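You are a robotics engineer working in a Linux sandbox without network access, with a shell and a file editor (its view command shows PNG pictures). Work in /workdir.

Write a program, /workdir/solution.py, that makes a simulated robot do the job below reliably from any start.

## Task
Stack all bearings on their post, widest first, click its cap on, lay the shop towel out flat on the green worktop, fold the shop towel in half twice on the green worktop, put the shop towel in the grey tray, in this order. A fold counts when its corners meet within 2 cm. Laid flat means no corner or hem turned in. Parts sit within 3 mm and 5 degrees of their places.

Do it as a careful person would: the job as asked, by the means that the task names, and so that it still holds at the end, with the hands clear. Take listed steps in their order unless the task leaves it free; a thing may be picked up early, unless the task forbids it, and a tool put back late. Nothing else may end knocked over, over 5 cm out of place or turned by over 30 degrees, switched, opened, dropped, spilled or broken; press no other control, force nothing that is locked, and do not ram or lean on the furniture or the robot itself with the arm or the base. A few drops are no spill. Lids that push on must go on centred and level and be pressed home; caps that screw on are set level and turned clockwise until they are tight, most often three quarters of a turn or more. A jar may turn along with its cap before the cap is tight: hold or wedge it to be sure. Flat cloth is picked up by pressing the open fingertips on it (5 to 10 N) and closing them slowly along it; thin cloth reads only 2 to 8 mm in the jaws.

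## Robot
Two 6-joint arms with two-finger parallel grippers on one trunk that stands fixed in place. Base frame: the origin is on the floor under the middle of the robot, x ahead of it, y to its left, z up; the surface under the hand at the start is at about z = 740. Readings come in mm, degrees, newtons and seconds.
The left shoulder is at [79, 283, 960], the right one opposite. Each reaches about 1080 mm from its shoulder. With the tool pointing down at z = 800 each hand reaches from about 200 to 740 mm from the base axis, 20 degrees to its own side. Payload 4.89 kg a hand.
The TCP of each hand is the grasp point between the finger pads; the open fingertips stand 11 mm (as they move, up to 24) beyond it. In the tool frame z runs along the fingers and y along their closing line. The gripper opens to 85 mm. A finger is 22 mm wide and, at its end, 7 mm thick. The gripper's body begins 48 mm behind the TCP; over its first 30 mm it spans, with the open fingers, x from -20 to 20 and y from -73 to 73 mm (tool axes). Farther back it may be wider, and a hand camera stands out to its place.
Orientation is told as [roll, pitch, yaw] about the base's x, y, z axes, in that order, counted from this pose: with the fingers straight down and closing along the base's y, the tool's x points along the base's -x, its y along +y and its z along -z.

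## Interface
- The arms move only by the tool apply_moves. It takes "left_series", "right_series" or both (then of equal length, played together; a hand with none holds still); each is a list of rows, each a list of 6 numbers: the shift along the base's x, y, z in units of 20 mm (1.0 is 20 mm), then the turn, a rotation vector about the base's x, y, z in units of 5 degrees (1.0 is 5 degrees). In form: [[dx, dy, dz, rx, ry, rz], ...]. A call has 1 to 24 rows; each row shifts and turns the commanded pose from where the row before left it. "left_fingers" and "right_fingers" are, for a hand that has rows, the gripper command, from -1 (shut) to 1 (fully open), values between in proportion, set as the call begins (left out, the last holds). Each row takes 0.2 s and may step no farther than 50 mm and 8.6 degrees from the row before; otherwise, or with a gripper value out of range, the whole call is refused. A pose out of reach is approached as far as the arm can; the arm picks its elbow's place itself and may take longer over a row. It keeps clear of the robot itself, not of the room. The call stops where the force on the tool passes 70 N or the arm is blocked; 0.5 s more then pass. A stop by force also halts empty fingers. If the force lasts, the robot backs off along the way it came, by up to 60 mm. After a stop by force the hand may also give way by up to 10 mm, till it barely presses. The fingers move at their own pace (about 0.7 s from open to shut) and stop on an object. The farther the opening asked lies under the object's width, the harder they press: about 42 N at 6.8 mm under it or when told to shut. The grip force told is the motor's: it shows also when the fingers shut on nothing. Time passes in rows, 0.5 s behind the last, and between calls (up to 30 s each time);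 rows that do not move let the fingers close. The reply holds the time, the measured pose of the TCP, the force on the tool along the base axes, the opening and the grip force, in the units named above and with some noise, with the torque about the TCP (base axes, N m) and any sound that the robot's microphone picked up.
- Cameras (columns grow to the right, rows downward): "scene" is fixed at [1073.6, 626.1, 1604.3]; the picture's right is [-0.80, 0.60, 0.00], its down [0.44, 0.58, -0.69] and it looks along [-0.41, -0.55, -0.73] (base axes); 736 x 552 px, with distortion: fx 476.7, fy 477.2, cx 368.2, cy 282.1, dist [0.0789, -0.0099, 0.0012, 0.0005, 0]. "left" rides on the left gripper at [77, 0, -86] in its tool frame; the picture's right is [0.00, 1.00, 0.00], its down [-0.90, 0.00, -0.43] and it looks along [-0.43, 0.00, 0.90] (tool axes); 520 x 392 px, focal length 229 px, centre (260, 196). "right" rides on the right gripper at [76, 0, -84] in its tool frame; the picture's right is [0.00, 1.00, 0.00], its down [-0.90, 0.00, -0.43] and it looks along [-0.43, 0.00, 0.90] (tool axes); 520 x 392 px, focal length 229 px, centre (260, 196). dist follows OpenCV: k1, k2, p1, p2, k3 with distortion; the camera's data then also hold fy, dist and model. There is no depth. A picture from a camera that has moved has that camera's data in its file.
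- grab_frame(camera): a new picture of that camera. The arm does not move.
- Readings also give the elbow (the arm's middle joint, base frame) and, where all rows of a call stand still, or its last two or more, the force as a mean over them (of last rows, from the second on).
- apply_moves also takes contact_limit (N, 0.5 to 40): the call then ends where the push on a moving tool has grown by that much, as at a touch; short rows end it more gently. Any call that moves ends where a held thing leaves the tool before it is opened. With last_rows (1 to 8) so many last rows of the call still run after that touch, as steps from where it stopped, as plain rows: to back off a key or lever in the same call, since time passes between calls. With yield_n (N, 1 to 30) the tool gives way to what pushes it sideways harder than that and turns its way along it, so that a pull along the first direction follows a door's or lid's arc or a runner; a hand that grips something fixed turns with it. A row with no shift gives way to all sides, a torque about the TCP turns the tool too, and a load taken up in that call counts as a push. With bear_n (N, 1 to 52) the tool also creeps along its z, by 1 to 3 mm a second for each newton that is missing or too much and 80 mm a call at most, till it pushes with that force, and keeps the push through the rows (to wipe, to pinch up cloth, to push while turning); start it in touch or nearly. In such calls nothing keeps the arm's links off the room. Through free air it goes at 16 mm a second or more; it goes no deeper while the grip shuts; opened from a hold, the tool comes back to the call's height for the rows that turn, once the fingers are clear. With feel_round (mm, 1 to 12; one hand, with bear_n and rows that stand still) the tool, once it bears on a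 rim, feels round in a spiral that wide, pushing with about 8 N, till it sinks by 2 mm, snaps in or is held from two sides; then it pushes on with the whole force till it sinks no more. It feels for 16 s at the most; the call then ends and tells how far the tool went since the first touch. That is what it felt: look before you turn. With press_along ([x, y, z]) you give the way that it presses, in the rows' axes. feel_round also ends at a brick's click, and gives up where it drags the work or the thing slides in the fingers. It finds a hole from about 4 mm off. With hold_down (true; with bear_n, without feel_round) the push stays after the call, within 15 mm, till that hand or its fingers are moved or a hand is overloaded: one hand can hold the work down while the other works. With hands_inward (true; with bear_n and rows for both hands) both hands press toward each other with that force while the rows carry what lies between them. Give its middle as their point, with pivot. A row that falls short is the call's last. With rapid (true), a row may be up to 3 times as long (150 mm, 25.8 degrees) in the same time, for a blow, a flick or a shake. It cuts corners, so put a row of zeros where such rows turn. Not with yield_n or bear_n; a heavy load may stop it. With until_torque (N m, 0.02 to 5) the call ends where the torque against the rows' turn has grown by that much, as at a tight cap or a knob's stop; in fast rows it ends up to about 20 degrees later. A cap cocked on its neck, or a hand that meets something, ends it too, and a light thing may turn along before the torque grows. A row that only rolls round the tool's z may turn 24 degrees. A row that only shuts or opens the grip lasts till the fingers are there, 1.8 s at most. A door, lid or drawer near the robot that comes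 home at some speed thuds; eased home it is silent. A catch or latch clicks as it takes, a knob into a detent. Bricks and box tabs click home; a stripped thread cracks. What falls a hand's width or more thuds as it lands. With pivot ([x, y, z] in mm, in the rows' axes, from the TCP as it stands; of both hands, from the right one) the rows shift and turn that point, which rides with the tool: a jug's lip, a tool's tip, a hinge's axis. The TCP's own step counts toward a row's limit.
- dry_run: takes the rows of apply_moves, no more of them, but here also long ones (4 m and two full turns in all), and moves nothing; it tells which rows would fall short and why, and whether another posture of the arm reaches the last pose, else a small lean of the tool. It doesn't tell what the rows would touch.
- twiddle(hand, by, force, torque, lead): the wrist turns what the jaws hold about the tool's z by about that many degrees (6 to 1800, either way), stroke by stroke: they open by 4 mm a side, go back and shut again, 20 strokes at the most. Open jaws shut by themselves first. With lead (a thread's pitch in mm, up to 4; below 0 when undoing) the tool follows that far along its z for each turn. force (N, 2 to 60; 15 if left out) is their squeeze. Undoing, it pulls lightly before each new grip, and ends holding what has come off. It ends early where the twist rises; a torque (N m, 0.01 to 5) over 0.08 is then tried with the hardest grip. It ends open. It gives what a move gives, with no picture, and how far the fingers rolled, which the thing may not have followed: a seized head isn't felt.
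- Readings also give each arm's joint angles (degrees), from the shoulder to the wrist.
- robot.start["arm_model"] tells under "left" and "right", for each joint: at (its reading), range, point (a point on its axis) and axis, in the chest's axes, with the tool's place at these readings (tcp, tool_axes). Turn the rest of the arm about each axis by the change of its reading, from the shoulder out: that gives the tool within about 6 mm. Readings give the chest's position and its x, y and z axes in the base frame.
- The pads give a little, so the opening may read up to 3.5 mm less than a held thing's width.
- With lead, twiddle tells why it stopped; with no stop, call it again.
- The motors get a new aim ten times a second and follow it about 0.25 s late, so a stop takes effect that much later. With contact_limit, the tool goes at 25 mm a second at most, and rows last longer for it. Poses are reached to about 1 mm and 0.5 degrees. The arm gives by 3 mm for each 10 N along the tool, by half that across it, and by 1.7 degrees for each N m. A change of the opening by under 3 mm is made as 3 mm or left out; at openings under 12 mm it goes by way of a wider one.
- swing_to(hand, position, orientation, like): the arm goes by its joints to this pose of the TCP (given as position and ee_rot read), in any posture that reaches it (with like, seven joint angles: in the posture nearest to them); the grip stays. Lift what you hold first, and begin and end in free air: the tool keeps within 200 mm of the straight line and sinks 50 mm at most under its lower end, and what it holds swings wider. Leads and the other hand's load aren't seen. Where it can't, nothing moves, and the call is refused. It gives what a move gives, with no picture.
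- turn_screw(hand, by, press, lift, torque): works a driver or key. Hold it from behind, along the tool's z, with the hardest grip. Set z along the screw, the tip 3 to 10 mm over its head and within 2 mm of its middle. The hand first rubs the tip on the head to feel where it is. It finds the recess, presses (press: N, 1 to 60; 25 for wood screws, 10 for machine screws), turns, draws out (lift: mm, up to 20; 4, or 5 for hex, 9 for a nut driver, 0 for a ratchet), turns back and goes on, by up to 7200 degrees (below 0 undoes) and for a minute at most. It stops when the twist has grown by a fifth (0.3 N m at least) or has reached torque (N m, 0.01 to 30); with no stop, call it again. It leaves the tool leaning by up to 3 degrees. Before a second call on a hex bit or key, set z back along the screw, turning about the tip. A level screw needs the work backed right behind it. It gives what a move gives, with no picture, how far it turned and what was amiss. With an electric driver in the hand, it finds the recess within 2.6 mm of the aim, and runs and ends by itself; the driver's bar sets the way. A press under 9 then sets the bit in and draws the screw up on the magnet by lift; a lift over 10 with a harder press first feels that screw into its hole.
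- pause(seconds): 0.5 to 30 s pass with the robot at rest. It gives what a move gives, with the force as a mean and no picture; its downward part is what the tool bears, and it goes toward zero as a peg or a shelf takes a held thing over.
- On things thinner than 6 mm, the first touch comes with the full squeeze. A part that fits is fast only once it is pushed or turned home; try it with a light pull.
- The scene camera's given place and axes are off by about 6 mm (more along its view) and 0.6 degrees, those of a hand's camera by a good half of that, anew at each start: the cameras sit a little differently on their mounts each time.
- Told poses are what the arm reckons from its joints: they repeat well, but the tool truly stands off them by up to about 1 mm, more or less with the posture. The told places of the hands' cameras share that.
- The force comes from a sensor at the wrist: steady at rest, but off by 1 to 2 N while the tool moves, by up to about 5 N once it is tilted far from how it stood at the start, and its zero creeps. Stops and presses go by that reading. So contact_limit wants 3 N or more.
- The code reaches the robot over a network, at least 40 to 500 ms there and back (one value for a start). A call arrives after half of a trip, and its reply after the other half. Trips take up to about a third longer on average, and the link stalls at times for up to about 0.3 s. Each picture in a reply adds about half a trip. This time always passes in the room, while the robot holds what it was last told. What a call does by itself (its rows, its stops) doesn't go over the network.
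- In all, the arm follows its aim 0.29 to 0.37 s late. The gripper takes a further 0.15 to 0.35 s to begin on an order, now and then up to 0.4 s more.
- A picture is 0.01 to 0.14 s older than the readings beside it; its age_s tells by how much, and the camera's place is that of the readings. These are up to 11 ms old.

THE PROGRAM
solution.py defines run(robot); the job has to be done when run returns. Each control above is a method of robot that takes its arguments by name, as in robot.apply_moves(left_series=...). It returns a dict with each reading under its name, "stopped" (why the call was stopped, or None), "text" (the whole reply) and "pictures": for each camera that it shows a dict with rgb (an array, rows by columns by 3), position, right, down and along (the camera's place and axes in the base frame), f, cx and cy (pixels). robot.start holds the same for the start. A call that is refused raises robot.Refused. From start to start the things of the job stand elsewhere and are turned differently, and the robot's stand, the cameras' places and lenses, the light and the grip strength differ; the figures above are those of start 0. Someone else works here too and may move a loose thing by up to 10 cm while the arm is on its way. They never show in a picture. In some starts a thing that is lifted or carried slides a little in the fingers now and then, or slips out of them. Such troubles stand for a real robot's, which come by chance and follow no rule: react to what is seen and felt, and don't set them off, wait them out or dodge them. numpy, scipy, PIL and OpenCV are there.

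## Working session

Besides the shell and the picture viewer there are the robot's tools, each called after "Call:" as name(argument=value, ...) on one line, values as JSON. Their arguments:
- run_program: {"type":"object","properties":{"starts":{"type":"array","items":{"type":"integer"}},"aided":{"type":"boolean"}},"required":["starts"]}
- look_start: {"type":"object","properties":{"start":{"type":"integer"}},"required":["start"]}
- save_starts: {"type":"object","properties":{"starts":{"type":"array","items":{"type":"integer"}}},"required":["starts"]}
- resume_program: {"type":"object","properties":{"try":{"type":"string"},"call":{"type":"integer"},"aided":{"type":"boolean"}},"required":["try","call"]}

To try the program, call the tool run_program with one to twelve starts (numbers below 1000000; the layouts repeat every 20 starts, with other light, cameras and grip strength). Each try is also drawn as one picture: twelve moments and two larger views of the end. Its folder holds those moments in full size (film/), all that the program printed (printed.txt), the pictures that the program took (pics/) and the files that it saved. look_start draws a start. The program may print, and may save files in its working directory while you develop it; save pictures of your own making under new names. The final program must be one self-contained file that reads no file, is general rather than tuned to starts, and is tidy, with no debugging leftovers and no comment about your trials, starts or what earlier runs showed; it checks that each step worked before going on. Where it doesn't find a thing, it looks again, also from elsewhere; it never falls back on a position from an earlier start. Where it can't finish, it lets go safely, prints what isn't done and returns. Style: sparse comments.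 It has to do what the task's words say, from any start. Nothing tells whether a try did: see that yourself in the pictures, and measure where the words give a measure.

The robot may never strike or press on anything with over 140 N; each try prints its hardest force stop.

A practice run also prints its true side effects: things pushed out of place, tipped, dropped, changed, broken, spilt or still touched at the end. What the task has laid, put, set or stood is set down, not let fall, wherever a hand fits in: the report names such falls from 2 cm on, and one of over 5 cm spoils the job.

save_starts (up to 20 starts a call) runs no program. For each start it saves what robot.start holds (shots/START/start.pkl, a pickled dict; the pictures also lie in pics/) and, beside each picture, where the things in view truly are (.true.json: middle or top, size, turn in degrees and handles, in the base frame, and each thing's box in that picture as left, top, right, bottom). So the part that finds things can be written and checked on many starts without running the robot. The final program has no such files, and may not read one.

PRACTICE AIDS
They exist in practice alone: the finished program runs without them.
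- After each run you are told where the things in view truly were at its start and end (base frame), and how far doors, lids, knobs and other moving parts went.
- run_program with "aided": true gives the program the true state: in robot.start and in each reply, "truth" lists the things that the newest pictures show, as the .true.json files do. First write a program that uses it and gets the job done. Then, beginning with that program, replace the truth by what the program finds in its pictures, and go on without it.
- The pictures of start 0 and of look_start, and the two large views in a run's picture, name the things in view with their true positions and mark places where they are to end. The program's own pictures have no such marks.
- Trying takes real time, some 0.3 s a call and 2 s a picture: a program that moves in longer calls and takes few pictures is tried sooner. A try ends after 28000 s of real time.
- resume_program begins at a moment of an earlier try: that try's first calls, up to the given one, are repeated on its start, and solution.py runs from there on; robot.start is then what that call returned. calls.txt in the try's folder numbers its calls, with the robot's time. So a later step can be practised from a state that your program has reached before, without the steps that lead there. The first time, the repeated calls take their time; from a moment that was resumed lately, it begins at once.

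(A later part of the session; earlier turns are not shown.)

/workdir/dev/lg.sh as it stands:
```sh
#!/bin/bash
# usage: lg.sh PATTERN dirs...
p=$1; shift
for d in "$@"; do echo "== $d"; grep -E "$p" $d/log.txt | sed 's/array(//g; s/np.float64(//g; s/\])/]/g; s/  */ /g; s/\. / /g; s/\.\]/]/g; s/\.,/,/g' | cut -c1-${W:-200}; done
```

Call:
run_program(starts=[40,41,42,43,44,46,47,50,51,52,54,58], aided=true)

```text
start 40: the program ran to its end; ended at 450 s after 291 calls; force stops 0; side effects: none; picture: runs/032_start40/film.png
truly, at the start (base frame, mm): white-sealed bearing middle [726.0, 240.0, 755.0], turned -90.0 degrees; black-sealed bearing middle [644.0, 118.0, 756.0], turned -90.0 degrees; blue-sealed bearing middle [611.0, 220.0, 756.0], turned -28.0 degrees; red-sealed bearing middle [723.0, 87.0, 755.0], turned 39.0 degrees; green-sealed bearing middle [612.0, 293.0, 752.0], turned -130.0 degrees; orange-sealed bearing middle [736.0, 170.0, 754.0], turned -90.0 degrees; brown-sealed bearing middle [676.0, 180.0, 753.0], turned -90.0 degrees; keeper cap middle [478.0, 225.0, 758.0], turned 77.0 degrees; shop towel middle [712.0, -206.0, 761.0], its own corners [[684.0, -205.0, 741.0], [627.0, -290.0, 759.0], [769.0, -255.0, 741.0], [806.0, -76.0, 744.0]], 25% lying open; green worktop top [797.0, -210.0, 740.0], turned -90.0 degrees; grey tray top [603.0, -550.0, 744.0], turned -84.0 degrees; bearing post middle [523.0, 140.0, 804.0], turned -90.0 degrees; bearing board middle [608.0, 180.0, 744.0], turned -90.0 degrees
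truly, at the end (base frame, mm): white-sealed bearing middle [726.0, 240.0, 755.0], turned -90.0 degrees; black-sealed bearing middle [644.0, 118.0, 756.0], turned -90.0 degrees; blue-sealed bearing middle [611.0, 220.0, 756.0], turned -28.0 degrees; red-sealed bearing middle [723.0, 87.0, 755.0], turned 39.0 degrees; green-sealed bearing middle [612.0, 293.0, 752.0], turned -130.0 degrees; orange-sealed bearing middle [736.0, 170.0, 754.0], turned -90.0 degrees; brown-sealed bearing middle [676.0, 180.0, 753.0], turned -90.0 degrees; keeper cap middle [478.0, 225.0, 758.0], turned 77.0 degrees; shop towel middle [591.0, -529.0, 750.0], its own corners [[662.0, -414.0, 756.0], [691.0, -472.0, 745.0], [677.0, -410.0, 745.0], [659.0, -423.0, 754.0]], 27% lying open; green worktop top [797.0, -210.0, 740.0], turned -90.0 degrees; grey tray top [594.0, -514.0, 744.0], turned -83.0 degrees; blue t-shirt middle [895.0, -573.0, 784.0], its own corners (two of the hem, then the upper outer ends) [[801.0, -580.0, 743.0], [905.0, -554.0, 742.0], [814.0, -698.0, 752.0], [826.0, -513.0, 741.0]], the middle of its top edge [1004.0, -604.0, 744.0], 12% lying open; grey tray middle [594.0, -514.0, 757.0], turned -83.0 degrees; bearing post middle [523.0, 140.0, 804.0], turned -90.0 degrees

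start 41: the program ran to its end; ended at 390 s after 223 calls; force stops 0; side effects: none; picture: runs/032_start41/film.png
truly, at the start (base frame, mm): white-sealed bearing middle [695.0, 232.0, 755.0], turned -102.0 degrees; black-sealed bearing middle [604.0, 28.0, 756.0], turned -74.0 degrees; blue-sealed bearing middle [526.0, 245.0, 753.0], turned -24.0 degrees; red-sealed bearing middle [559.0, 122.0, 755.0], turned 10.0 degrees; green-sealed bearing middle [500.0, 171.0, 754.0], turned -156.0 degrees; orange-sealed bearing middle [698.0, 89.0, 754.0], turned -36.0 degrees; brown-sealed bearing middle [681.0, 39.0, 753.0], turned -177.0 degrees; keeper cap middle [386.0, 146.0, 749.0], turned 171.0 degrees; shop towel middle [576.0, -219.0, 758.0], its own corners [[554.0, -201.0, 741.0], [458.0, -262.0, 744.0], [622.0, -320.0, 741.0], [694.0, -107.0, 741.0]], 29% lying open; green worktop top [747.0, -260.0, 740.0], turned -90.0 degrees; grey tray top [513.0, -576.0, 744.0], turned -93.0 degrees; bearing board middle [558.0, 130.0, 744.0], turned -90.0 degrees; bearing post middle [473.0, 90.0, 804.0], turned -90.0 degrees; new copper coil middle [708.0, 610.0, 759.0], turned -90.0 degrees
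truly, at the end (base frame, mm): white-sealed bearing middle [695.0, 232.0, 755.0], turned -102.0 degrees; black-sealed bearing middle [604.0, 28.0, 756.0], turned -74.0 degrees; blue-sealed bearing middle [526.0, 245.0, 753.0], turned -24.0 degrees; red-sealed bearing middle [559.0, 122.0, 755.0], turned 10.0 degrees; green-sealed bearing middle [500.0, 171.0, 754.0], turned -156.0 degrees; orange-sealed bearing middle [698.0, 89.0, 754.0], turned -36.0 degrees; brown-sealed bearing middle [681.0, 39.0, 753.0], turned -177.0 degrees; keeper cap middle [386.0, 146.0, 749.0], turned 171.0 degrees; shop towel middle [536.0, -125.0, 748.0], its own corners [[438.0, -4.0, 741.0], [454.0, -17.0, 743.0], [467.0, -99.0, 743.0], [441.0, -39.0, 743.0]], 28% lying open; green worktop top [747.0, -260.0, 740.0], turned -90.0 degrees; new copper coil middle [708.0, 610.0, 759.0], turned -90.0 degrees; bearing board middle [558.0, 130.0, 744.0], turned -90.0 degrees; bearing post middle [473.0, 90.0, 804.0], turned -90.0 degrees

start 42: the program ran to its end; ended at 609 s after 305 calls; force stops 0; side effects: none; picture: runs/032_start42/film.png
truly, at the start (base frame, mm): white-sealed bearing middle [666.0, 263.0, 755.0], turned 95.0 degrees; black-sealed bearing middle [561.0, 139.0, 756.0], turned 62.0 degrees; blue-sealed bearing middle [547.0, 315.0, 756.0], turned -107.0 degrees; red-sealed bearing middle [592.0, 227.0, 755.0], turned -4.0 degrees; green-sealed bearing middle [442.0, 344.0, 751.0], turned 29.0 degrees; orange-sealed bearing middle [511.0, 231.0, 754.0], turned 171.0 degrees; brown-sealed bearing middle [349.0, 197.0, 753.0], turned -15.0 degrees; keeper cap middle [469.0, 111.0, 749.0], turned 68.0 degrees; shop towel middle [592.0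, -116.0, 762.0], its own corners [[568.0, -95.0, 741.0], [487.0, -162.0, 748.0], [619.0, -210.0, 741.0], [732.0, -49.0, 744.0]], 25% lying open; green worktop top [697.0, -160.0, 740.0], turned -90.0 degrees; grey tray top [513.0, -452.0, 744.0], turned -98.0 degrees; new copper coil middle [658.0, 710.0, 759.0], turned -90.0 degrees; wing nut middle [718.0, 847.0, 867.0], turned -90.0 degrees; red scrap tray middle [778.0, 680.0, 757.0], turned -90.0 degrees; volute cover middle [704.0, 900.0, 875.0], turned -90.0 degrees; seal ring middle [718.0, 900.0, 848.0], turned -90.0 degrees
truly, at the end (base frame, mm): white-sealed bearing middle [666.0, 263.0, 755.0], turned 95.0 degrees; black-sealed bearing middle [561.0, 139.0, 756.0], turned 62.0 degrees; blue-sealed bearing middle [547.0, 315.0, 756.0], turned -107.0 degrees; red-sealed bearing middle [592.0, 227.0, 755.0], turned -4.0 degrees; green-sealed bearing middle [442.0, 344.0, 751.0], turned 29.0 degrees; orange-sealed bearing middle [511.0, 231.0, 754.0], turned 171.0 degrees; brown-sealed bearing middle [349.0, 197.0, 753.0], turned -15.0 degrees; keeper cap middle [468.0, 112.0, 749.0], turned 68.0 degrees; shop towel middle [524.0, -425.0, 749.0], its own corners [[457.0, -305.0, 752.0], [448.0, -297.0, 745.0], [421.0, -350.0, 745.0], [466.0, -327.0, 748.0]], 29% lying open; green worktop top [697.0, -160.0, 740.0], turned -90.0 degrees; grey tray top [520.0, -417.0, 744.0], turned -97.0 degrees; blue t-shirt middle [795.0, -522.0, 784.0], its own corners (two of the hem, then the upper outer ends) [[701.0, -530.0, 743.0], [805.0, -504.0, 742.0], [714.0, -648.0, 752.0], [726.0, -463.0, 741.0]], the middle of its top edge [904.0, -554.0, 744.0], 12% lying open; grey tray middle [520.0, -417.0, 757.0],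 turned -97.0 degrees; bearing board middle [508.0, 230.0, 744.0], turned -90.0 degrees; bearing post middle [423.0, 190.0, 804.0], turned -90.0 degrees

start 43: the program ran to its end; ended at 261 s after 177 calls; force stops 1, the hardest at 70 N; side effects: none; picture: runs/032_start43/film.png
truly, at the start (base frame, mm): white-sealed bearing middle [422.0, 139.0, 755.0], turned -42.0 degrees; black-sealed bearing middle [586.0, 1.0, 756.0], turned -104.0 degrees; blue-sealed bearing middle [593.0, 161.0, 756.0], turned 147.0 degrees; red-sealed bearing middle [698.0, -3.0, 755.0], turned -157.0 degrees; green-sealed bearing middle [510.0, 170.0, 754.0], turned 81.0 degrees; orange-sealed bearing middle [686.0, 70.0, 754.0], turned -90.0 degrees; brown-sealed bearing middle [584.0, 91.0, 753.0], turned -154.0 degrees; keeper cap middle [731.0, 176.0, 749.0], turned -28.0 degrees; shop towel middle [639.0, -328.0, 760.0], its own corners [[608.0, -322.0, 741.0], [528.0, -388.0, 742.0], [689.0, -396.0, 744.0], [767.0, -225.0, 741.0]], 27% lying open; green worktop top [747.0, -310.0, 740.0], turned -90.0 degrees; grey tray top [555.0, -615.0, 744.0], turned -109.0 degrees; bearing board middle [558.0, 80.0, 744.0], turned -90.0 degrees; bearing post middle [473.0, 40.0, 804.0], turned -90.0 degrees
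truly, at the end (base frame, mm): white-sealed bearing middle [422.0, 139.0, 755.0], turned -42.0 degrees; black-sealed bearing middle [586.0, 1.0, 756.0], turned -104.0 degrees; blue-sealed bearing middle [593.0, 161.0, 756.0], turned 147.0 degrees; red-sealed bearing middle [698.0, -3.0, 755.0], turned -157.0 degrees; green-sealed bearing middle [510.0, 170.0, 754.0], turned 81.0 degrees; orange-sealed bearing middle [686.0, 70.0, 754.0], turned -90.0 degrees; brown-sealed bearing middle [584.0, 91.0, 753.0], turned -154.0 degrees; keeper cap middle [731.0, 176.0, 749.0], turned -28.0 degrees; shop towel middle [625.0, -224.0, 741.0], its own corners [[424.0, -412.0, 741.0], [806.0, -417.0, 750.0], [830.0, -37.0, 741.0], [444.0, -32.0, 741.0]], 99% lying open; green worktop top [747.0, -310.0, 740.0], turned -90.0 degrees; blue t-shirt middle [845.0, -672.0, 784.0], its own corners (two of the hem, then the upper outer ends) [[751.0, -680.0, 743.0], [855.0, -654.0, 742.0], [764.0, -798.0, 752.0], [776.0, -613.0, 741.0]], the middle of its top edge [954.0, -704.0, 744.0], 12% lying open; bearing board middle [558.0, 80.0, 744.0], turned -90.0 degrees; grey tray middle [561.0, -610.0, 757.0], turned -110.0 degrees; bearing post middle [473.0, 40.0, 804.0], turned -90.0 degrees

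start 44: the program ran to its end; ended at 346 s after 239 calls; force stops 0; side effects: none; picture: runs/032_start44/film.png
truly, at the start (base frame, mm): white-sealed bearing middle [707.0, 297.0, 755.0], turned -76.0 degrees; black-sealed bearing middle [612.0, 143.0, 756.0], turned 31.0 degrees; blue-sealed bearing middle [592.0, 292.0, 756.0], turned -90.0 degrees; red-sealed bearing middle [680.0, 158.0, 755.0], turned -90.0 degrees; green-sealed bearing middle [522.0, 330.0, 754.0], turned 2.0 degrees; orange-sealed bearing middle [686.0, 220.0, 754.0], turned -90.0 degrees; brown-sealed bearing middle [599.0, 229.0, 753.0], turned -147.0 degrees; keeper cap middle [474.0, 269.0, 758.0], turned -70.0 degrees; shop towel middle [598.0, -145.0, 760.0], its own corners [[555.0, -148.0, 741.0], [485.0, -186.0, 741.0], [654.0, -265.0, 745.0], [731.0, -59.0, 741.0]], 30% lying open; green worktop top [747.0, -160.0, 740.0], turned -90.0 degrees; grey tray top [536.0, -504.0, 744.0], turned -100.0 degrees; bearing board middle [558.0, 230.0, 744.0], turned -90.0 degrees; bearing post middle [473.0, 190.0, 804.0], turned -90.0 degrees
truly, at the end (base frame, mm): white-sealed bearing middle [707.0, 297.0, 755.0], turned -76.0 degrees; black-sealed bearing middle [612.0, 143.0, 756.0], turned 31.0 degrees; blue-sealed bearing middle [592.0, 292.0, 756.0], turned -90.0 degrees; red-sealed bearing middle [680.0, 158.0, 755.0], turned -90.0 degrees; green-sealed bearing middle [522.0, 330.0, 754.0], turned 2.0 degrees; orange-sealed bearing middle [686.0, 220.0, 754.0], turned -90.0 degrees; brown-sealed bearing middle [599.0, 229.0, 753.0], turned -147.0 degrees; keeper cap middle [474.0, 269.0, 758.0], turned -70.0 degrees; shop towel middle [536.0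, -495.0, 749.0], its own corners [[650.0, -423.0, 752.0], [601.0, -445.0, 747.0], [630.0, -404.0, 752.0], [645.0, -410.0, 761.0]], 26% lying open; green worktop top [747.0, -160.0, 740.0], turned -90.0 degrees; grey tray top [536.0, -504.0, 744.0], turned -100.0 degrees; blue t-shirt middle [845.0, -522.0, 784.0], its own corners (two of the hem, then the upper outer ends) [[751.0, -530.0, 743.0], [855.0, -504.0, 742.0], [764.0, -648.0, 752.0], [776.0, -463.0, 741.0]], the middle of its top edge [954.0, -554.0, 744.0], 12% lying open; grey tray middle [536.0, -504.0, 757.0], turned -100.0 degrees; bearing post middle [473.0, 190.0, 804.0], turned -90.0 degrees; bearing board middle [558.0, 230.0, 744.0], turned -90.0 degrees

start 46: the program ran to its end; ended at 348 s after 240 calls; force stops 0; side effects: none; picture: runs/032_start46/film.png
truly, at the start (base frame, mm): white-sealed bearing middle [611.0, 190.0, 755.0], turned -114.0 degrees; black-sealed bearing middle [462.0, 78.0, 756.0], turned -46.0 degrees; blue-sealed bearing middle [492.0, 192.0, 756.0], turned -90.0 degrees; red-sealed bearing middle [570.0, 30.0, 755.0], turned -85.0 degrees; green-sealed bearing middle [381.0, 216.0, 754.0], turned -147.0 degrees; orange-sealed bearing middle [586.0, 120.0, 754.0], turned -90.0 degrees; brown-sealed bearing middle [538.0, 99.0, 753.0], turned 41.0 degrees; keeper cap middle [310.0, 213.0, 758.0], turned -73.0 degrees; shop towel middle [472.0, -182.0, 759.0], its own corners [[443.0, -185.0, 741.0], [399.0, -282.0, 743.0], [558.0, -237.0, 741.0], [525.0, -34.0, 741.0]], 27% lying open; green worktop top [647.0, -260.0, 740.0], turned -90.0 degrees; grey tray top [465.0, -617.0, 744.0], turned -104.0 degrees; red scrap tray middle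 [728.0, 580.0, 757.0], turned -90.0 degrees; new copper coil middle [608.0, 610.0, 759.0], turned -90.0 degrees; bearing board middle [458.0, 130.0, 744.0], turned -90.0 degrees; bearing post middle [373.0, 90.0, 804.0], turned -90.0 degrees
truly, at the end (base frame, mm): black-sealed bearing middle [462.0, 78.0, 756.0], turned -46.0 degrees; blue-sealed bearing middle [492.0, 192.0, 756.0], turned -90.0 degrees; red-sealed bearing middle [570.0, 30.0, 755.0], turned -85.0 degrees; green-sealed bearing middle [381.0, 216.0, 754.0], turned -147.0 degrees; orange-sealed bearing middle [586.0, 120.0, 754.0], turned -90.0 degrees; brown-sealed bearing middle [538.0, 99.0, 753.0], turned 41.0 degrees; shop towel middle [448.0, -598.0, 751.0], its own corners [[586.0, -563.0, 750.0], [415.0, -624.0, 765.0], [466.0, -486.0, 747.0], [578.0, -524.0, 763.0]], 29% lying open; green worktop top [647.0, -260.0, 740.0], turned -90.0 degrees; grey tray top [465.0, -617.0, 744.0], turned -104.0 degrees; blue t-shirt middle [745.0, -622.0, 784.0], its own corners (two of the hem, then the upper outer ends) [[651.0, -630.0, 743.0], [755.0, -604.0, 742.0], [664.0, -748.0, 752.0], [676.0, -563.0, 741.0]], the middle of its top edge [854.0, -654.0, 744.0], 12% lying open; grey tray middle [465.0, -617.0, 757.0], turned -104.0 degrees; red scrap tray middle [728.0, 580.0, 757.0], turned -90.0 degrees

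start 47: the program ran to its end; ended at 388 s after 276 calls; force stops 0; side effects: none; picture: runs/032_start47/film.png
truly, at the start (base frame, mm): white-sealed bearing middle [703.0, 359.0, 755.0], turned -64.0 degrees; black-sealed bearing middle [583.0, 185.0, 756.0], turned -132.0 degrees; blue-sealed bearing middle [568.0, 342.0, 756.0], turned -94.0 degrees; red-sealed bearing middle [680.0, 181.0, 755.0], turned 114.0 degrees; green-sealed bearing middle [496.0, 388.0, 754.0], turned 117.0 degrees; orange-sealed bearing middle [699.0, 258.0, 754.0], turned 6.0 degrees; brown-sealed bearing middle [626.0, 280.0, 753.0], turned -90.0 degrees; keeper cap middle [390.0, 400.0, 749.0], turned 163.0 degrees; shop towel middle [605.0, -59.0, 759.0], its own corners [[581.0, -41.0, 741.0], [493.0, -117.0, 745.0], [636.0, -170.0, 741.0], [750.0, 31.0, 741.0]], 27% lying open; green worktop top [747.0, -110.0, 740.0], turned -90.0 degrees; grey tray top [588.0, -467.0, 744.0], turned -96.0 degrees; bearing post middle [473.0, 240.0, 804.0], turned -90.0 degrees; bearing board middle [558.0, 280.0, 744.0], turned -90.0 degrees
truly, at the end (base frame, mm): white-sealed bearing middle [703.0, 359.0, 755.0], turned -64.0 degrees; black-sealed bearing middle [583.0, 185.0, 756.0], turned -132.0 degrees; blue-sealed bearing middle [568.0, 342.0, 756.0], turned -94.0 degrees; red-sealed bearing middle [680.0, 181.0, 755.0], turned 114.0 degrees; green-sealed bearing middle [496.0, 388.0, 754.0], turned 117.0 degrees; orange-sealed bearing middle [699.0, 258.0, 754.0], turned 6.0 degrees; brown-sealed bearing middle [626.0, 280.0, 753.0], turned -90.0 degrees; keeper cap middle [390.0, 400.0, 749.0], turned 163.0 degrees; shop towel middle [585.0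, -429.0, 749.0], its own corners [[695.0, -379.0, 746.0], [642.0, -354.0, 747.0], [673.0, -336.0, 763.0], [688.0, -323.0, 754.0]], 29% lying open; green worktop top [747.0, -110.0, 740.0], turned -90.0 degrees; grey tray top [590.0, -431.0, 744.0], turned -97.0 degrees; blue t-shirt middle [845.0, -472.0, 784.0], its own corners (two of the hem, then the upper outer ends) [[751.0, -480.0, 743.0], [855.0, -454.0, 742.0], [764.0, -598.0, 752.0], [776.0, -413.0, 741.0]], the middle of its top edge [954.0, -504.0, 744.0], 12% lying open; grey tray middle [590.0, -431.0, 757.0], turned -97.0 degrees; bearing post middle [473.0, 240.0, 804.0], turned -90.0 degrees; bearing board middle [558.0, 280.0, 744.0], turned -90.0 degrees

start 50: the program ran to its end; ended at 511 s after 348 calls; force stops 0; side effects: none; picture: runs/032_start50/film.png
truly, at the start (base frame, mm): white-sealed bearing middle [697.0, 238.0, 755.0], turned 26.0 degrees; black-sealed bearing middle [597.0, 81.0, 756.0], turned -13.0 degrees; blue-sealed bearing middle [584.0, 294.0, 754.0], turned 54.0 degrees; red-sealed bearing middle [680.0, 108.0, 755.0], turned -90.0 degrees; green-sealed bearing middle [503.0, 218.0, 754.0], turned 8.0 degrees; orange-sealed bearing middle [570.0, 207.0, 754.0], turned -53.0 degrees; brown-sealed bearing middle [625.0, 193.0, 753.0], turned -90.0 degrees; keeper cap middle [352.0, 224.0, 749.0], turned -150.0 degrees; shop towel middle [563.0, -153.0, 763.0], its own corners [[534.0, -164.0, 741.0], [472.0, -242.0, 741.0], [613.0, -216.0, 748.0], [647.0, -7.0, 741.0]], 22% lying open; green worktop top [747.0, -210.0, 740.0], turned -90.0 degrees; grey tray top [566.0, -519.0, 744.0], turned -96.0 degrees; bearing post middle [473.0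, 140.0, 804.0], turned -90.0 degrees; bearing board middle [558.0, 180.0, 744.0], turned -90.0 degrees; new copper coil middle [708.0, 660.0, 759.0], turned -90.0 degrees; red scrap tray middle [828.0, 630.0, 757.0], turned -90.0 degrees
truly, at the end (base frame, mm): white-sealed bearing middle [697.0, 238.0, 755.0], turned 26.0 degrees; black-sealed bearing middle [597.0, 81.0, 756.0], turned -13.0 degrees; blue-sealed bearing middle [584.0, 294.0, 754.0], turned 54.0 degrees; red-sealed bearing middle [680.0, 108.0, 755.0], turned -90.0 degrees; green-sealed bearing middle [503.0, 218.0, 754.0], turned 8.0 degrees; orange-sealed bearing middle [570.0, 207.0, 754.0], turned -53.0 degrees; brown-sealed bearing middle [625.0, 193.0, 753.0], turned -90.0 degrees; keeper cap middle [352.0, 224.0, 749.0], turned -150.0 degrees; shop towel middle [565.0, -495.0, 748.0], its own corners [[688.0, -454.0, 749.0], [680.0, -409.0, 763.0], [652.0, -394.0, 748.0], [652.0, -420.0, 748.0]], 30% lying open; green worktop top [747.0, -210.0, 740.0], turned -90.0 degrees; grey tray top [569.0, -485.0, 744.0], turned -96.0 degrees; blue t-shirt middle [845.0, -572.0, 784.0], its own corners (two of the hem, then the upper outer ends) [[751.0, -580.0, 743.0], [855.0, -554.0, 742.0], [764.0, -698.0, 752.0], [776.0, -513.0, 741.0]], the middle of its top edge [954.0, -604.0, 744.0], 12% lying open; grey tray middle [569.0, -485.0, 757.0], turned -96.0 degrees; bearing post middle [473.0, 140.0, 804.0], turned -90.0 degrees; bearing board middle [558.0, 180.0, 744.0], turned -90.0 degrees

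start 51: the program ran to its end; ended at 420 s after 305 calls; force stops 0; side effects: none; picture: runs/032_start51/film.png
truly, at the start (base frame, mm): white-sealed bearing middle [597.0, 292.0, 755.0], turned 93.0 degrees; black-sealed bearing middle [468.0, 131.0, 756.0], turned 171.0 degrees; blue-sealed bearing middle [504.0, 305.0, 756.0], turned -68.0 degrees; red-sealed bearing middle [508.0, 214.0, 755.0], turned 86.0 degrees; green-sealed bearing middle [378.0, 326.0, 754.0], turned 126.0 degrees; orange-sealed bearing middle [586.0, 220.0, 754.0], turned -90.0 degrees; brown-sealed bearing middle [446.0, 195.0, 753.0], turned -63.0 degrees; keeper cap middle [325.0, 353.0, 752.0], turned -2.0 degrees; shop towel middle [611.0, -152.0, 760.0], its own corners [[562.0, -148.0, 742.0], [504.0, -203.0, 744.0], [621.0, -238.0, 745.0], [749.0, -35.0, 741.0]], 29% lying open; green worktop top [647.0, -160.0, 740.0], turned -90.0 degrees; grey tray top [496.0, -452.0, 744.0], turned -94.0 degrees; bearing board middle [458.0, 230.0, 744.0], turned -90.0 degrees; bearing post middle [373.0, 190.0, 804.0], turned -90.0 degrees; new copper coil middle [608.0, 710.0, 759.0], turned -90.0 degrees; red scrap tray middle [728.0, 680.0, 757.0], turned -90.0 degrees
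truly, at the end (base frame, mm): white-sealed bearing middle [597.0, 292.0, 755.0], turned 93.0 degrees; black-sealed bearing middle [462.0, 144.0, 756.0], turned 163.0 degrees; blue-sealed bearing middle [504.0, 305.0, 756.0], turned -68.0 degrees; red-sealed bearing middle [508.0, 214.0, 755.0], turned 86.0 degrees; green-sealed bearing middle [378.0, 326.0, 754.0], turned 126.0 degrees; orange-sealed bearing middle [586.0, 220.0, 754.0], turned -90.0 degrees; brown-sealed bearing middle [446.0, 195.0, 753.0], turned -63.0 degrees; keeper cap middle [325.0, 353.0, 752.0], turned -2.0 degrees; shop towel middle [501.0, -428.0, 754.0], its own corners [[430.0, -353.0, 748.0], [402.0, -384.0, 755.0], [403.0, -323.0, 748.0], [423.0, -326.0, 747.0]], 22% lying open; green worktop top [647.0, -160.0, 740.0], turned -90.0 degrees; grey tray top [498.0, -417.0, 744.0], turned -94.0 degrees; blue t-shirt middle [745.0, -522.0, 784.0], its own corners (two of the hem, then the upper outer ends) [[651.0, -530.0, 743.0], [755.0, -504.0, 742.0], [664.0, -648.0, 752.0], [676.0, -463.0, 741.0]], the middle of its top edge [854.0, -554.0, 744.0], 12% lying open; grey tray middle [498.0, -417.0, 757.0], turned -94.0 degrees; bearing board middle [458.0, 230.0, 744.0], turned -90.0 degrees; bearing post middle [373.0, 190.0, 804.0], turned -90.0 degrees; new copper coil middle [608.0, 710.0, 759.0], turned -90.0 degrees

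start 52: the program ran to its end; ended at 305 s after 150 calls; force stops 0; side effects: none; picture: runs/032_start52/film.png
truly, at the start (base frame, mm): white-sealed bearing middle [599.0, 308.0, 755.0], turned -46.0 degrees; black-sealed bearing middle [494.0, 134.0, 756.0], turned -11.0 degrees; blue-sealed bearing middle [504.0, 318.0, 756.0], turned -111.0 degrees; red-sealed bearing middle [580.0, 158.0, 755.0], turned -90.0 degrees; green-sealed bearing middle [363.0, 267.0, 754.0], turned 28.0 degrees; orange-sealed bearing middle [586.0, 220.0, 754.0], turned -90.0 degrees; brown-sealed bearing middle [526.0, 230.0, 753.0], turned -90.0 degrees; keeper cap middle [282.0, 240.0, 752.0], turned 91.0 degrees; shop towel middle [492.0, -133.0, 760.0], its own corners [[463.0, -139.0, 741.0], [420.0, -234.0, 742.0], [568.0, -192.0, 741.0], [549.0, 1.0, 742.0]], 24% lying open; green worktop top [647.0, -160.0, 740.0], turned -90.0 degrees; grey tray top [457.0, -462.0, 744.0], turned -60.0 degrees; bearing board middle [458.0, 230.0, 744.0], turned -90.0 degrees; bearing post middle [373.0, 190.0, 804.0], turned -90.0 degrees; new copper coil middle [608.0, 710.0, 759.0], turned -90.0 degrees
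truly, at the end (base frame, mm): white-sealed bearing middle [599.0, 308.0, 755.0], turned -46.0 degrees; black-sealed bearing middle [494.0, 134.0, 756.0], turned -11.0 degrees; blue-sealed bearing middle [504.0, 318.0, 756.0], turned -111.0 degrees; red-sealed bearing middle [580.0, 158.0, 755.0], turned -90.0 degrees; green-sealed bearing middle [363.0, 267.0, 754.0], turned 28.0 degrees; orange-sealed bearing middle [586.0, 220.0, 754.0], turned -90.0 degrees; brown-sealed bearing middle [526.0, 230.0, 753.0], turned -90.0 degrees; keeper cap middle [282.0, 240.0, 752.0], turned 91.0 degrees; shop towel middle [631.0, -56.0, 742.0], its own corners [[821.0, -248.0, 748.0], [811.0, 122.0, 765.0], [463.0, 138.0, 759.0], [436.0, -239.0, 749.0]], 96% lying open; green worktop top [647.0, -160.0, 740.0], turned -90.0 degrees; grey tray top [457.0, -462.0, 744.0], turned -60.0 degrees; blue t-shirt middle [745.0, -522.0, 784.0], its own corners (two of the hem, then the upper outer ends) [[651.0, -530.0, 743.0], [755.0, -504.0, 742.0], [664.0, -648.0, 752.0], [676.0, -463.0, 741.0]], the middle of its top edge [854.0, -554.0, 744.0], 12% lying open; bearing board middle [458.0, 230.0, 744.0], turned -90.0 degrees; grey tray middle [457.0, -462.0, 757.0], turned -60.0 degrees

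start 54: the program ran to its end; ended at 495 s after 268 calls; force stops 0; side effects: none; picture: runs/032_start54/film.png
truly, at the start (base frame, mm): white-sealed bearing middle [676.0, 240.0, 755.0], turned -90.0 degrees; black-sealed bearing middle [586.0, 80.0, 756.0], turned -175.0 degrees; blue-sealed bearing middle [574.0, 268.0, 756.0], turned -72.0 degrees; red-sealed bearing middle [578.0, 157.0, 755.0], turned -94.0 degrees; green-sealed bearing middle [493.0, 278.0, 754.0], turned 44.0 degrees; orange-sealed bearing middle [686.0, 170.0, 754.0], turned -90.0 degrees; brown-sealed bearing middle [666.0, 94.0, 753.0], turned -98.0 degrees; keeper cap middle [402.0, 276.0, 758.0], turned 2.0 degrees; shop towel middle [676.0, -160.0, 758.0], its own corners [[638.0, -149.0, 742.0], [572.0, -228.0, 745.0], [737.0, -222.0, 741.0], [782.0, -19.0, 741.0]], 30% lying open; green worktop top [747.0, -210.0, 740.0], turned -90.0 degrees; grey tray top [597.0, -585.0, 744.0], turned -96.0 degrees; bearing board middle [558.0, 180.0, 744.0], turned -90.0 degrees; bearing post middle [473.0, 140.0, 804.0], turned -90.0 degrees
truly, at the end (base frame, mm): white-sealed bearing middle [676.0, 240.0, 755.0], turned -90.0 degrees; black-sealed bearing middle [586.0, 80.0, 756.0], turned -175.0 degrees; blue-sealed bearing middle [574.0, 268.0, 756.0], turned -72.0 degrees; red-sealed bearing middle [578.0, 157.0, 755.0], turned -94.0 degrees; green-sealed bearing middle [493.0, 278.0, 754.0], turned 44.0 degrees; orange-sealed bearing middle [686.0, 170.0, 754.0], turned -90.0 degrees; brown-sealed bearing middle [666.0, 94.0, 753.0], turned -98.0 degrees; keeper cap middle [402.0, 276.0, 758.0], turned 2.0 degrees; shop towel middle [529.0,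 -61.0, 746.0], its own corners [[430.0, 31.0, 751.0], [433.0, 37.0, 752.0], [506.0, 37.0, 747.0], [432.0, 14.0, 747.0]], 26% lying open; green worktop top [747.0, -210.0, 740.0], turned -90.0 degrees; grey tray top [597.0, -585.0, 744.0], turned -96.0 degrees; bearing post middle [473.0, 140.0, 804.0], turned -90.0 degrees; bearing board middle [558.0, 180.0, 744.0], turned -90.0 degrees

start 58: the program ran to its end; ended at 627 s after 387 calls; force stops 0; side effects: none; picture: runs/032_start58/film.png
truly, at the start (base frame, mm): white-sealed bearing middle [566.0, 263.0, 755.0], turned 170.0 degrees; black-sealed bearing middle [464.0, 87.0, 756.0], turned -26.0 degrees; blue-sealed bearing middle [316.0, 292.0, 754.0], turned 75.0 degrees; red-sealed bearing middle [556.0, 111.0, 755.0], turned -67.0 degrees; green-sealed bearing middle [244.0, 284.0, 752.0], turned -154.0 degrees; orange-sealed bearing middle [536.0, 170.0, 754.0], turned -90.0 degrees; brown-sealed bearing middle [434.0, 174.0, 753.0], turned -69.0 degrees; keeper cap middle [377.0, 61.0, 749.0], turned 2.0 degrees; shop towel middle [496.0, -235.0, 761.0], its own corners [[473.0, -200.0, 741.0], [391.0, -275.0, 743.0], [514.0, -350.0, 750.0], [615.0, -136.0, 741.0]], 25% lying open; green worktop top [597.0, -210.0, 740.0], turned -90.0 degrees; grey tray top [400.0, -506.0, 744.0], turned -80.0 degrees; new copper coil middle [558.0, 660.0, 759.0], turned -90.0 degrees; red scrap tray middle [678.0, 630.0, 757.0], turned -90.0 degrees; bearing board middle [408.0, 180.0, 744.0], turned -90.0 degrees; volute cover middle [604.0, 850.0, 875.0], turned -90.0 degrees; rotor housing middle [618.0, 850.0, 833.0], turned -90.0 degrees
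truly, at the end (base frame, mm): black-sealed bearing middle [475.0, 87.0, 756.0], turned -28.0 degrees; green-sealed bearing middle [244.0, 284.0, 752.0], turned -154.0 degrees; keeper cap middle [377.0, 61.0, 749.0], turned 2.0 degrees; shop towel middle [408.0, -476.0, 749.0], its own corners [[325.0, -387.0, 770.0], [320.0, -402.0, 749.0], [286.0, -437.0, 754.0], [297.0, -400.0, 770.0]], 29% lying open; green worktop top [597.0, -210.0, 740.0], turned -90.0 degrees; grey tray top [400.0, -506.0, 744.0], turned -80.0 degrees; blue t-shirt middle [695.0, -572.0, 784.0], its own corners (two of the hem, then the upper outer ends) [[601.0, -580.0, 743.0], [705.0, -554.0, 742.0], [614.0, -698.0, 752.0], [626.0, -513.0, 741.0]], the middle of its top edge [804.0, -604.0, 744.0], 12% lying open; new copper coil middle [558.0, 660.0, 759.0], turned -90.0 degrees; grey tray middle [400.0, -506.0, 757.0], turned -80.0 degrees; wing nut middle [618.0, 797.0, 867.0], turned -90.0 degrees; bearing board middle [408.0, 180.0, 744.0], turned -90.0 degrees; bearing post middle [323.0, 140.0, 804.0], turned -90.0 degrees
```

```bash
cd /workdir; W=150 dev/lg.sh "^(fold|HALF|QUARTER|STOWED|END|UNF|GAPS|FLAT|draw)|Error|Unfin|True$" runs/032_start* | grep -v "^GAPS slid"
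```

```text
== runs/032_start40
spread [([805, -13], 1, 0.6), ([455, -43], 0, 1.0)] [134 -8] True
spread [([460, 37], 0, 1.0), ([ 464, -333], 1, 1.0)] [ 99 -94] True
FLAT 166.5 1798221965.19
fold 1 near [(-136, 20), (136, 20)]
GAPS fold1 [ 5 31 379 379 385 386] 0.52
GAPS smoothed1 [ 6 24 387 388 389 390] 0.52
HALF True
fold 2 far [(135, 20), (45, 20)]
GAPS fold2 [13 19 20 21 32 38] 0.27
GAPS smoothed2 [13 19 20 22 33 40] 0.27
QUARTER True
draw [627 -48.5] [1 0] [609 -48.5 764 5 0 90 ] [ 609.6 -600 786 0 0 -83.9]
GAPS pinched [15 19 21 24 32 43] 0.24
GAPS leg [15 17 26 26 34 48] 0.23
GAPS leg [12 17 21 33 39 50] 0.22
GAPS leg [14 17 18 43 44 55] 0.22
GAPS leg [17 26 27 49 51 61] 0.24
GAPS tray [17 27 27 49 51 61] 0.26
draw [ 623.4 -627.3] [ 0.2 -1 ] [ 620 -609.6 768 5 0 11.1] [ 609.6 -600 786 0 0 -4.9]
GAPS pinched [12 19 24 56 60 65] 0.26
GAPS leg [11 20 25 56 61 63] 0.23
 tray [ 604.3 -550.3 6.1] 5.75 [ 593.9 -514.5] 13.93 [ 593.8 -514.5] 13.91 True
GAPS leg [11 20 25 56 61 63] 0.23
GAPS leg [11 20 25 57 61 64] 0.2
GAPS leg [10 18 24 60 65 66] 0.23
GAPS tray [10 19 24 59 64 66] 0.27
STOWED True
END 450.0 1798223102.66
== runs/032_start41
spread [([ 687, -122], 1, 1.0), ([ 494, -191], None, 0.11)] [166 -40] True
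spread [([828, -51], 1, 0.6), ([ 582, -230], 0, 1.0)] [ 54 -42] True
spread [([571, -10], 0, 1.0), ([ 470, -341], 1, 1.0)] [126 -90] True
FLAT 192.1 1798222091.04
fold 1 near [(-136, 20), (137, 20)]
GAPS fold1 [ 34 90 375 380 380 383] 0.53
GAPS smoothed1 [ 34 90 375 380 380 383] 0.53
HALF True
fold 2 far [(134, 20), (45, 20)]
GAPS fold2 [21 26 35 65 83 99] 0.28
GAPS smoothed2 [21 26 35 65 83 99] 0.28
QUARTER False
STOWED None
END 389.5 1798222850.11
== runs/032_start42
spread [([458, 26], 0, 1.0), ([ 484, -251], 1, 0.65)] [ 89 -107] True
spread [([815, 59], 0, 1.0), ([450, 58], 1, 1.0)] [174 0] True
FLAT 237.8 1798222173.94
fold 1 None
fold 1 far [(-46, 20), (46, 20)]
GAPS fold1 [ 18 35 376 386 388 396] 0.51
GAPS smoothed1 [ 16 29 384 389 393 397] 0.51
HALF True
fold 2 far [(-45, 20), (46, 20)]
GAPS fold2 [17 38 55 65 70 74] 0.26
GAPS smoothed2 [17 36 55 65 70 75] 0.26
QUARTER True
draw [626.4 -9.3] [1 0] [608.4 -9.4 764 5 0 90.3] [ 507 -501.6 786 0 0 -97.8]
GAPS pinched [17 37 56 67 72 78] 0.24
GAPS leg [16 38 57 68 71 78] 0.22
GAPS leg [16 37 60 72 74 81] 0.22
GAPS leg [15 20 33 42 44 44] 0.23
GAPS leg [12 21 31 49 50 51] 0.25
GAPS tray [12 21 31 48 48 49] 0.28
draw [ 497.9 -530.1] [-0.2 -1 ] [ 501 -512.4 768 5 0 -10.2] [ 507 -501.6 786 0 0 2.7]
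GAPS pinched [13 24 35 48 54 54] 0.28
GAPS leg [15 24 36 51 59 60] 0.26
 tray [ 513.5 -452.1 82.5] 10.04 [ 519.9 -417.4] 16.77 [ 519.9 -417.2] 16.77 True
GAPS leg [15 24 36 51 59 60] 0.26
GAPS leg [14 24 35 51 58 59] 0.21
GAPS leg [14 24 35 51 58 59] 0.24
GAPS tray [14 24 35 51 58 59] 0.29
STOWED True
END 607.5 1798223471.0
== runs/032_start43
spread [([ 487, -305], None, -0.0), ([ 802, -232], 1, 0.6)] [-104 -103] True
spread [([ 559, -228], None, 0.11), ([ 831, -406], 1, 0.6)] [ 37 -174] True
spread [([485, -76], 1, 1.0), ([ 518, -427], 0, 1.0)] [ 77 -90] True
spread [([485, -76], 1, 1.0), ([ 518, -427], 0, 1.0)] [ 77 -89] True
 tray [ 554.7 -616.5 70.8] 13.32 [ 560.2 -612 ] 19.81 [ 560.2 -612 ] 19.81 True
spread [([809, -54], 0, 0.99), ([485, -75], 1, 1.0)] [191 -17] True
UNFINISHED Traceback (most recent call last):
 raise Unfinished("the towel does not lie flat")
<run_path>.Unfinished: the towel does not lie flat
END 261.1 1798222376.61
== runs/032_start44
spread [([802, 45], 1, 0.6), ([444, 35], 0, 1.0)] [162 -1] True
FLAT 121.3 1798221844.88
fold 1 near [(-138, 20), (133, 20)]
GAPS fold1 [ 15 41 375 378 381 385] 0.52
GAPS smoothed1 [ 16 41 376 379 382 386] 0.52
HALF True
fold 2 far [(134, 20), (45, 20)]
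GAPS fold2 [ 3 17 17 42 47 49] 0.26
GAPS smoothed2 [ 4 17 20 42 51 51] 0.26
QUARTER True
draw [626.5 -16.4] [1 0] [608.5 -17 764 5 0 91.8] [ 528.1 -553.8 786 0 0 -101.3]
GAPS pinched [ 9 17 23 45 54 54] 0.24
GAPS leg [14 17 28 46 54 55] 0.22
GAPS leg [17 18 29 47 55 56] 0.21
GAPS leg [14 18 25 44 52 53] 0.21
GAPS leg [17 18 28 50 54 58] 0.24
GAPS tray [17 18 28 50 54 58] 0.26
STOWED True
END 346.0 1798222808.36
== runs/032_start46
spread [([805, -84], 1, 0.6), ([ 461, -135], 0, 1.0)] [145 -8] True
FLAT 128.2 1798221844.8
fold 1 near [(-135, 20), (136, 20)]
GAPS fold1 [ 47 117 366 379 381 406] 0.52
GAPS smoothed1 [ 48 117 366 381 381 407] 0.52
HALF True
fold 2 far [(-47, 20), (45, 20)]
GAPS fold2 [ 13 119 122 130 176 179] 0.27
GAPS smoothed2 [ 13 119 122 130 176 179] 0.27
QUARTER True
draw [ 633.2 -116.1] [ 1 -0] [ 615.2 -115.7 764 5 0 88.9] [ 452.9 -663.5 786 0 0 -103.3]
GAPS pinched [ 27 123 129 136 170 175] 0.26
GAPS leg [ 38 119 127 138 162 171] 0.24
GAPS leg [ 48 119 132 144 169 177] 0.23
GAPS leg [ 40 118 140 143 179 188] 0.23
GAPS leg [ 44 120 143 148 178 189] 0.26
GAPS tray [ 42 119 143 148 182 191] 0.29
STOWED False
END 348.0 1798222788.52
== runs/032_start47
spread [([813, 66], 1, 0.6), ([471, 13], 0, 1.0)] [163 -8] True
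FLAT 124.4 1798221869.6
fold 1 near [(-137, 20), (136, 20)]
GAPS fold1 [ 31 44 357 366 376 382] 0.52
GAPS smoothed1 [ 32 45 357 366 376 382] 0.52
HALF True
fold 2 far [(-46, 20), (44, 20)]
GAPS fold2 [26 33 34 35 58 63] 0.28
GAPS smoothed2 [22 25 32 48 57 63] 0.28
QUARTER True
draw [642.9 -4.9] [ 1 -0] [624.9 -4 764 5 0 87.2] [ 583.3 -517.6 786 0 0 -93.3]
GAPS pinched [21 26 32 48 56 63] 0.26
GAPS leg [20 31 35 48 54 62] 0.24
GAPS leg [20 36 40 48 56 62] 0.24
GAPS leg [20 38 39 46 51 61] 0.24
GAPS leg [23 31 32 38 50 56] 0.26
GAPS tray [22 32 32 39 51 56] 0.28
draw [ 582.3 -547.1] [-0.1 -1 ] [ 583.4 -529.1 768 5 0 -3.5] [ 583.3 -517.6 786 0 0 -2.7]
GAPS pinched [20 40 44 50 55 55] 0.28
GAPS leg [22 40 50 56 57 57] 0.27
 tray [ 588.7 -467.9 173.9] 7.38 [ 590.1 -432.5] 13.6 [ 590 -432.3] 13.6 True
GAPS leg [22 39 50 56 57 57] 0.27
GAPS leg [22 40 50 56 57 57] 0.22
GAPS leg [22 39 53 56 59 59] 0.25
GAPS tray [22 39 51 56 57 59] 0.29
STOWED False
END 388.2 1798222945.39
== runs/032_start50
spread [([791, 71], None, 0.09), ([ 578, -211], 0, 1.0)] [ 82 -60] True
spread [([ 465, -279], 0, 0.93), ([ 827, -305], 1, 0.94)] [ 3 -175] True
FLAT 216.7 1798222147.11
fold 1 near [(-134, 20), (138, 20)]
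fold 1 near [(-134, 20), (138, 20)]
GAPS fold1 [ 37 40 374 382 383 393] 0.54
GAPS smoothed1 [ 37 41 374 382 383 393] 0.54
HALF True
fold 2 far [(-45, 20), (46, 20)]
GAPS fold2 [13 13 27 30 36 38] 0.28
GAPS smoothed2 [13 13 27 29 36 38] 0.28
QUARTER True
draw [631 -66.5] [1 0] [613 -66.5 764 5 0 90 ] [ 561.6 -570.6 786 0 0 -95.6]
GAPS pinched [14 19 30 31 37 44] 0.27
GAPS leg [19 28 35 37 43 61] 0.25
GAPS leg [19 29 37 37 45 62] 0.24
GAPS leg [21 30 35 37 43 61] 0.24
GAPS leg [22 32 34 42 49 65] 0.27
GAPS tray [21 32 34 41 48 64] 0.29
draw [ 564.1 -601.1] [-0.1 -1 ] [ 565.5 -583.1 768 5 0 -4.6] [ 561.6 -570.6 786 0 0 -1 ]
GAPS pinched [25 34 35 45 47 66] 0.28
GAPS leg [25 34 35 46 49 68] 0.27
 tray [ 566.5 -520.9 84.4] 7.63 [ 558.2 -521.7] 8.53 [ 563.7 -484.3] 14.38 True
GAPS leg [25 34 35 46 49 68] 0.27
GAPS leg [26 34 35 47 49 69] 0.22
GAPS leg [25 34 35 49 50 70] 0.25
GAPS tray [26 34 35 48 50 70] 0.3
STOWED True
END 510.8 1798223293.92
== runs/032_start51
spread [([805, 30], 1, 0.6), ([453, 11], 0, 1.0)] [152 -8] True
FLAT 127.6 1798221855.71
fold 1 None
fold 1 far [(-48, 20), (44, 20)]
fold 1 None
fold 1 far [(-48, 20), (44, 20)]
GAPS fold1 [ 15 21 381 382 390 392] 0.51
GAPS smoothed1 [ 15 20 386 388 394 395] 0.51
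HALF True
fold 2 far [(-46, 20), (45, 20)]
GAPS fold2 [13 16 28 30 37 40] 0.27
GAPS smoothed2 [13 16 28 29 32 32] 0.27
QUARTER True
draw [642.1 -18.4] [1 0] [624.1 -18.6 764 5 0 90.7] [ 492.6 -502.6 786 0 0 -94.9]
GAPS pinched [13 16 28 30 32 32] 0.26
GAPS leg [14 17 29 31 33 33] 0.22
GAPS leg [17 18 32 32 40 41] 0.22
GAPS leg [16 21 34 35 42 43] 0.22
GAPS leg [19 24 35 37 47 48] 0.25
GAPS tray [19 25 35 37 46 49] 0.29
draw [ 495.2 -538.8] [-0 -1] [ 496 -520.8 768 5 0 -2.6] [ 492.6 -502.6 786 0 0 -1.7]
GAPS pinched [19 27 39 40 56 56] 0.28
GAPS leg [19 29 40 41 59 60] 0.24
 tray [ 496.4 -452.8 85.7] 6.94 [ 495.1 -415.9] 14.01 [ 494.6 -415.8] 14.03 True
GAPS leg [19 29 40 41 59 60] 0.24
GAPS leg [19 28 40 40 58 58] 0.19
GAPS leg [20 28 40 43 62 63] 0.21
GAPS tray [20 28 40 42 61 62] 0.22
STOWED False
END 419.4 1798223006.73
== runs/032_start52
spread [([449, 51], 0, 1.0), ([ 485, -231], 1, 0.72)] [ 82 -107] True
spread [([ 424, -143], None, 0.08), ([794, -70], 1, 0.6)] [ -40 -101] True
spread [([634, -6], 0, 0.93), ([ 816, -293], 1, 0.6)] [ 68 -32] True
spread [([817, 110], 0, 0.95), ([456, 85], 1, 0.9)] [183 -10] True
spread [([417, 99], None, 0.05), ([ 395, -203], 0, 1.0)] [ 40 -87] True
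UNFINISHED Traceback (most recent call last):
 raise Unfinished("the towel does not lie flat")
<run_path>.Unfinished: the towel does not lie flat
END 304.9 1798222659.49
== runs/032_start54
spread [([463, -38], 1, 0.93), ([ 493, -401], 0, 0.91)] [ 86 -97] True
FLAT 248.0 1798222100.15
fold 1 near [(-134, 20), (136, 20)]
GAPS fold1 [ 6 21 383 383 383 384] 0.51
GAPS smoothed1 [ 5 22 385 387 387 389] 0.51
HALF True
fold 2 far [(134, 20), (44, 20)]
GAPS fold2 [ 6 17 23 73 75 77] 0.26
GAPS smoothed2 [ 7 18 24 73 76 77] 0.26
QUARTER True
draw [632.8 -65.8] [ 1 -0] [614.8 -65.2 764 5 0 88 ] [ 592.3 -635.9 786 0 0 -93.5]
GAPS tray [ 7 18 24 73 76 77] 0.26
draw [627 -55.9] [1 0] [609 -55.9 764 5 0 90 ] [ 592.3 -635.9 786 0 0 -95.5]
GAPS tray [ 7 18 24 73 76 77] 0.26
STOWED False
END 494.1 1798222912.97
== runs/032_start58
spread [([813, 6], 1, 0.6), ([459, -34], 0, 1.0)] [197 -8] True
spread [([455, 46], 1, 0.66), ([ 451, -319], 0, 0.96)] [ 95 -90] True
spread [([ 442, -317], 0, 0.85), ([ 806, -323], 1, 0.87)] [ 4 -180] True
FLAT 370.2 1798222691.43
fold 1 None
fold 1 far [(-47, 20), (45, 20)]
fold 1 None
fold 1 far [(-46, 20), (45, 20)]
GAPS fold1 [ 30 39 374 378 390 391] 0.54
GAPS smoothed1 [ 29 30 383 384 391 392] 0.54
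HALF True
fold 2 far [(-46, 20), (44, 20)]
GAPS fold2 [22 27 32 33 36 45] 0.29
GAPS smoothed2 [22 27 32 32 35 46] 0.29
QUARTER True
draw [642.3 -66.6] [1 0] [624.3 -66.8 764 5 0 90.7] [ 410.5 -556.7 786 0 0 -81.1]
GAPS pinched [24 27 32 34 35 47] 0.28
GAPS leg [24 27 32 34 34 46] 0.24
GAPS leg [25 32 32 46 53 69] 0.27
GAPS leg [27 32 36 43 49 66] 0.26
GAPS leg [26 31 31 42 49 65] 0.28
GAPS tray [26 31 31 42 49 65] 0.29
STOWED False
END 626.8 1798223479.71
```

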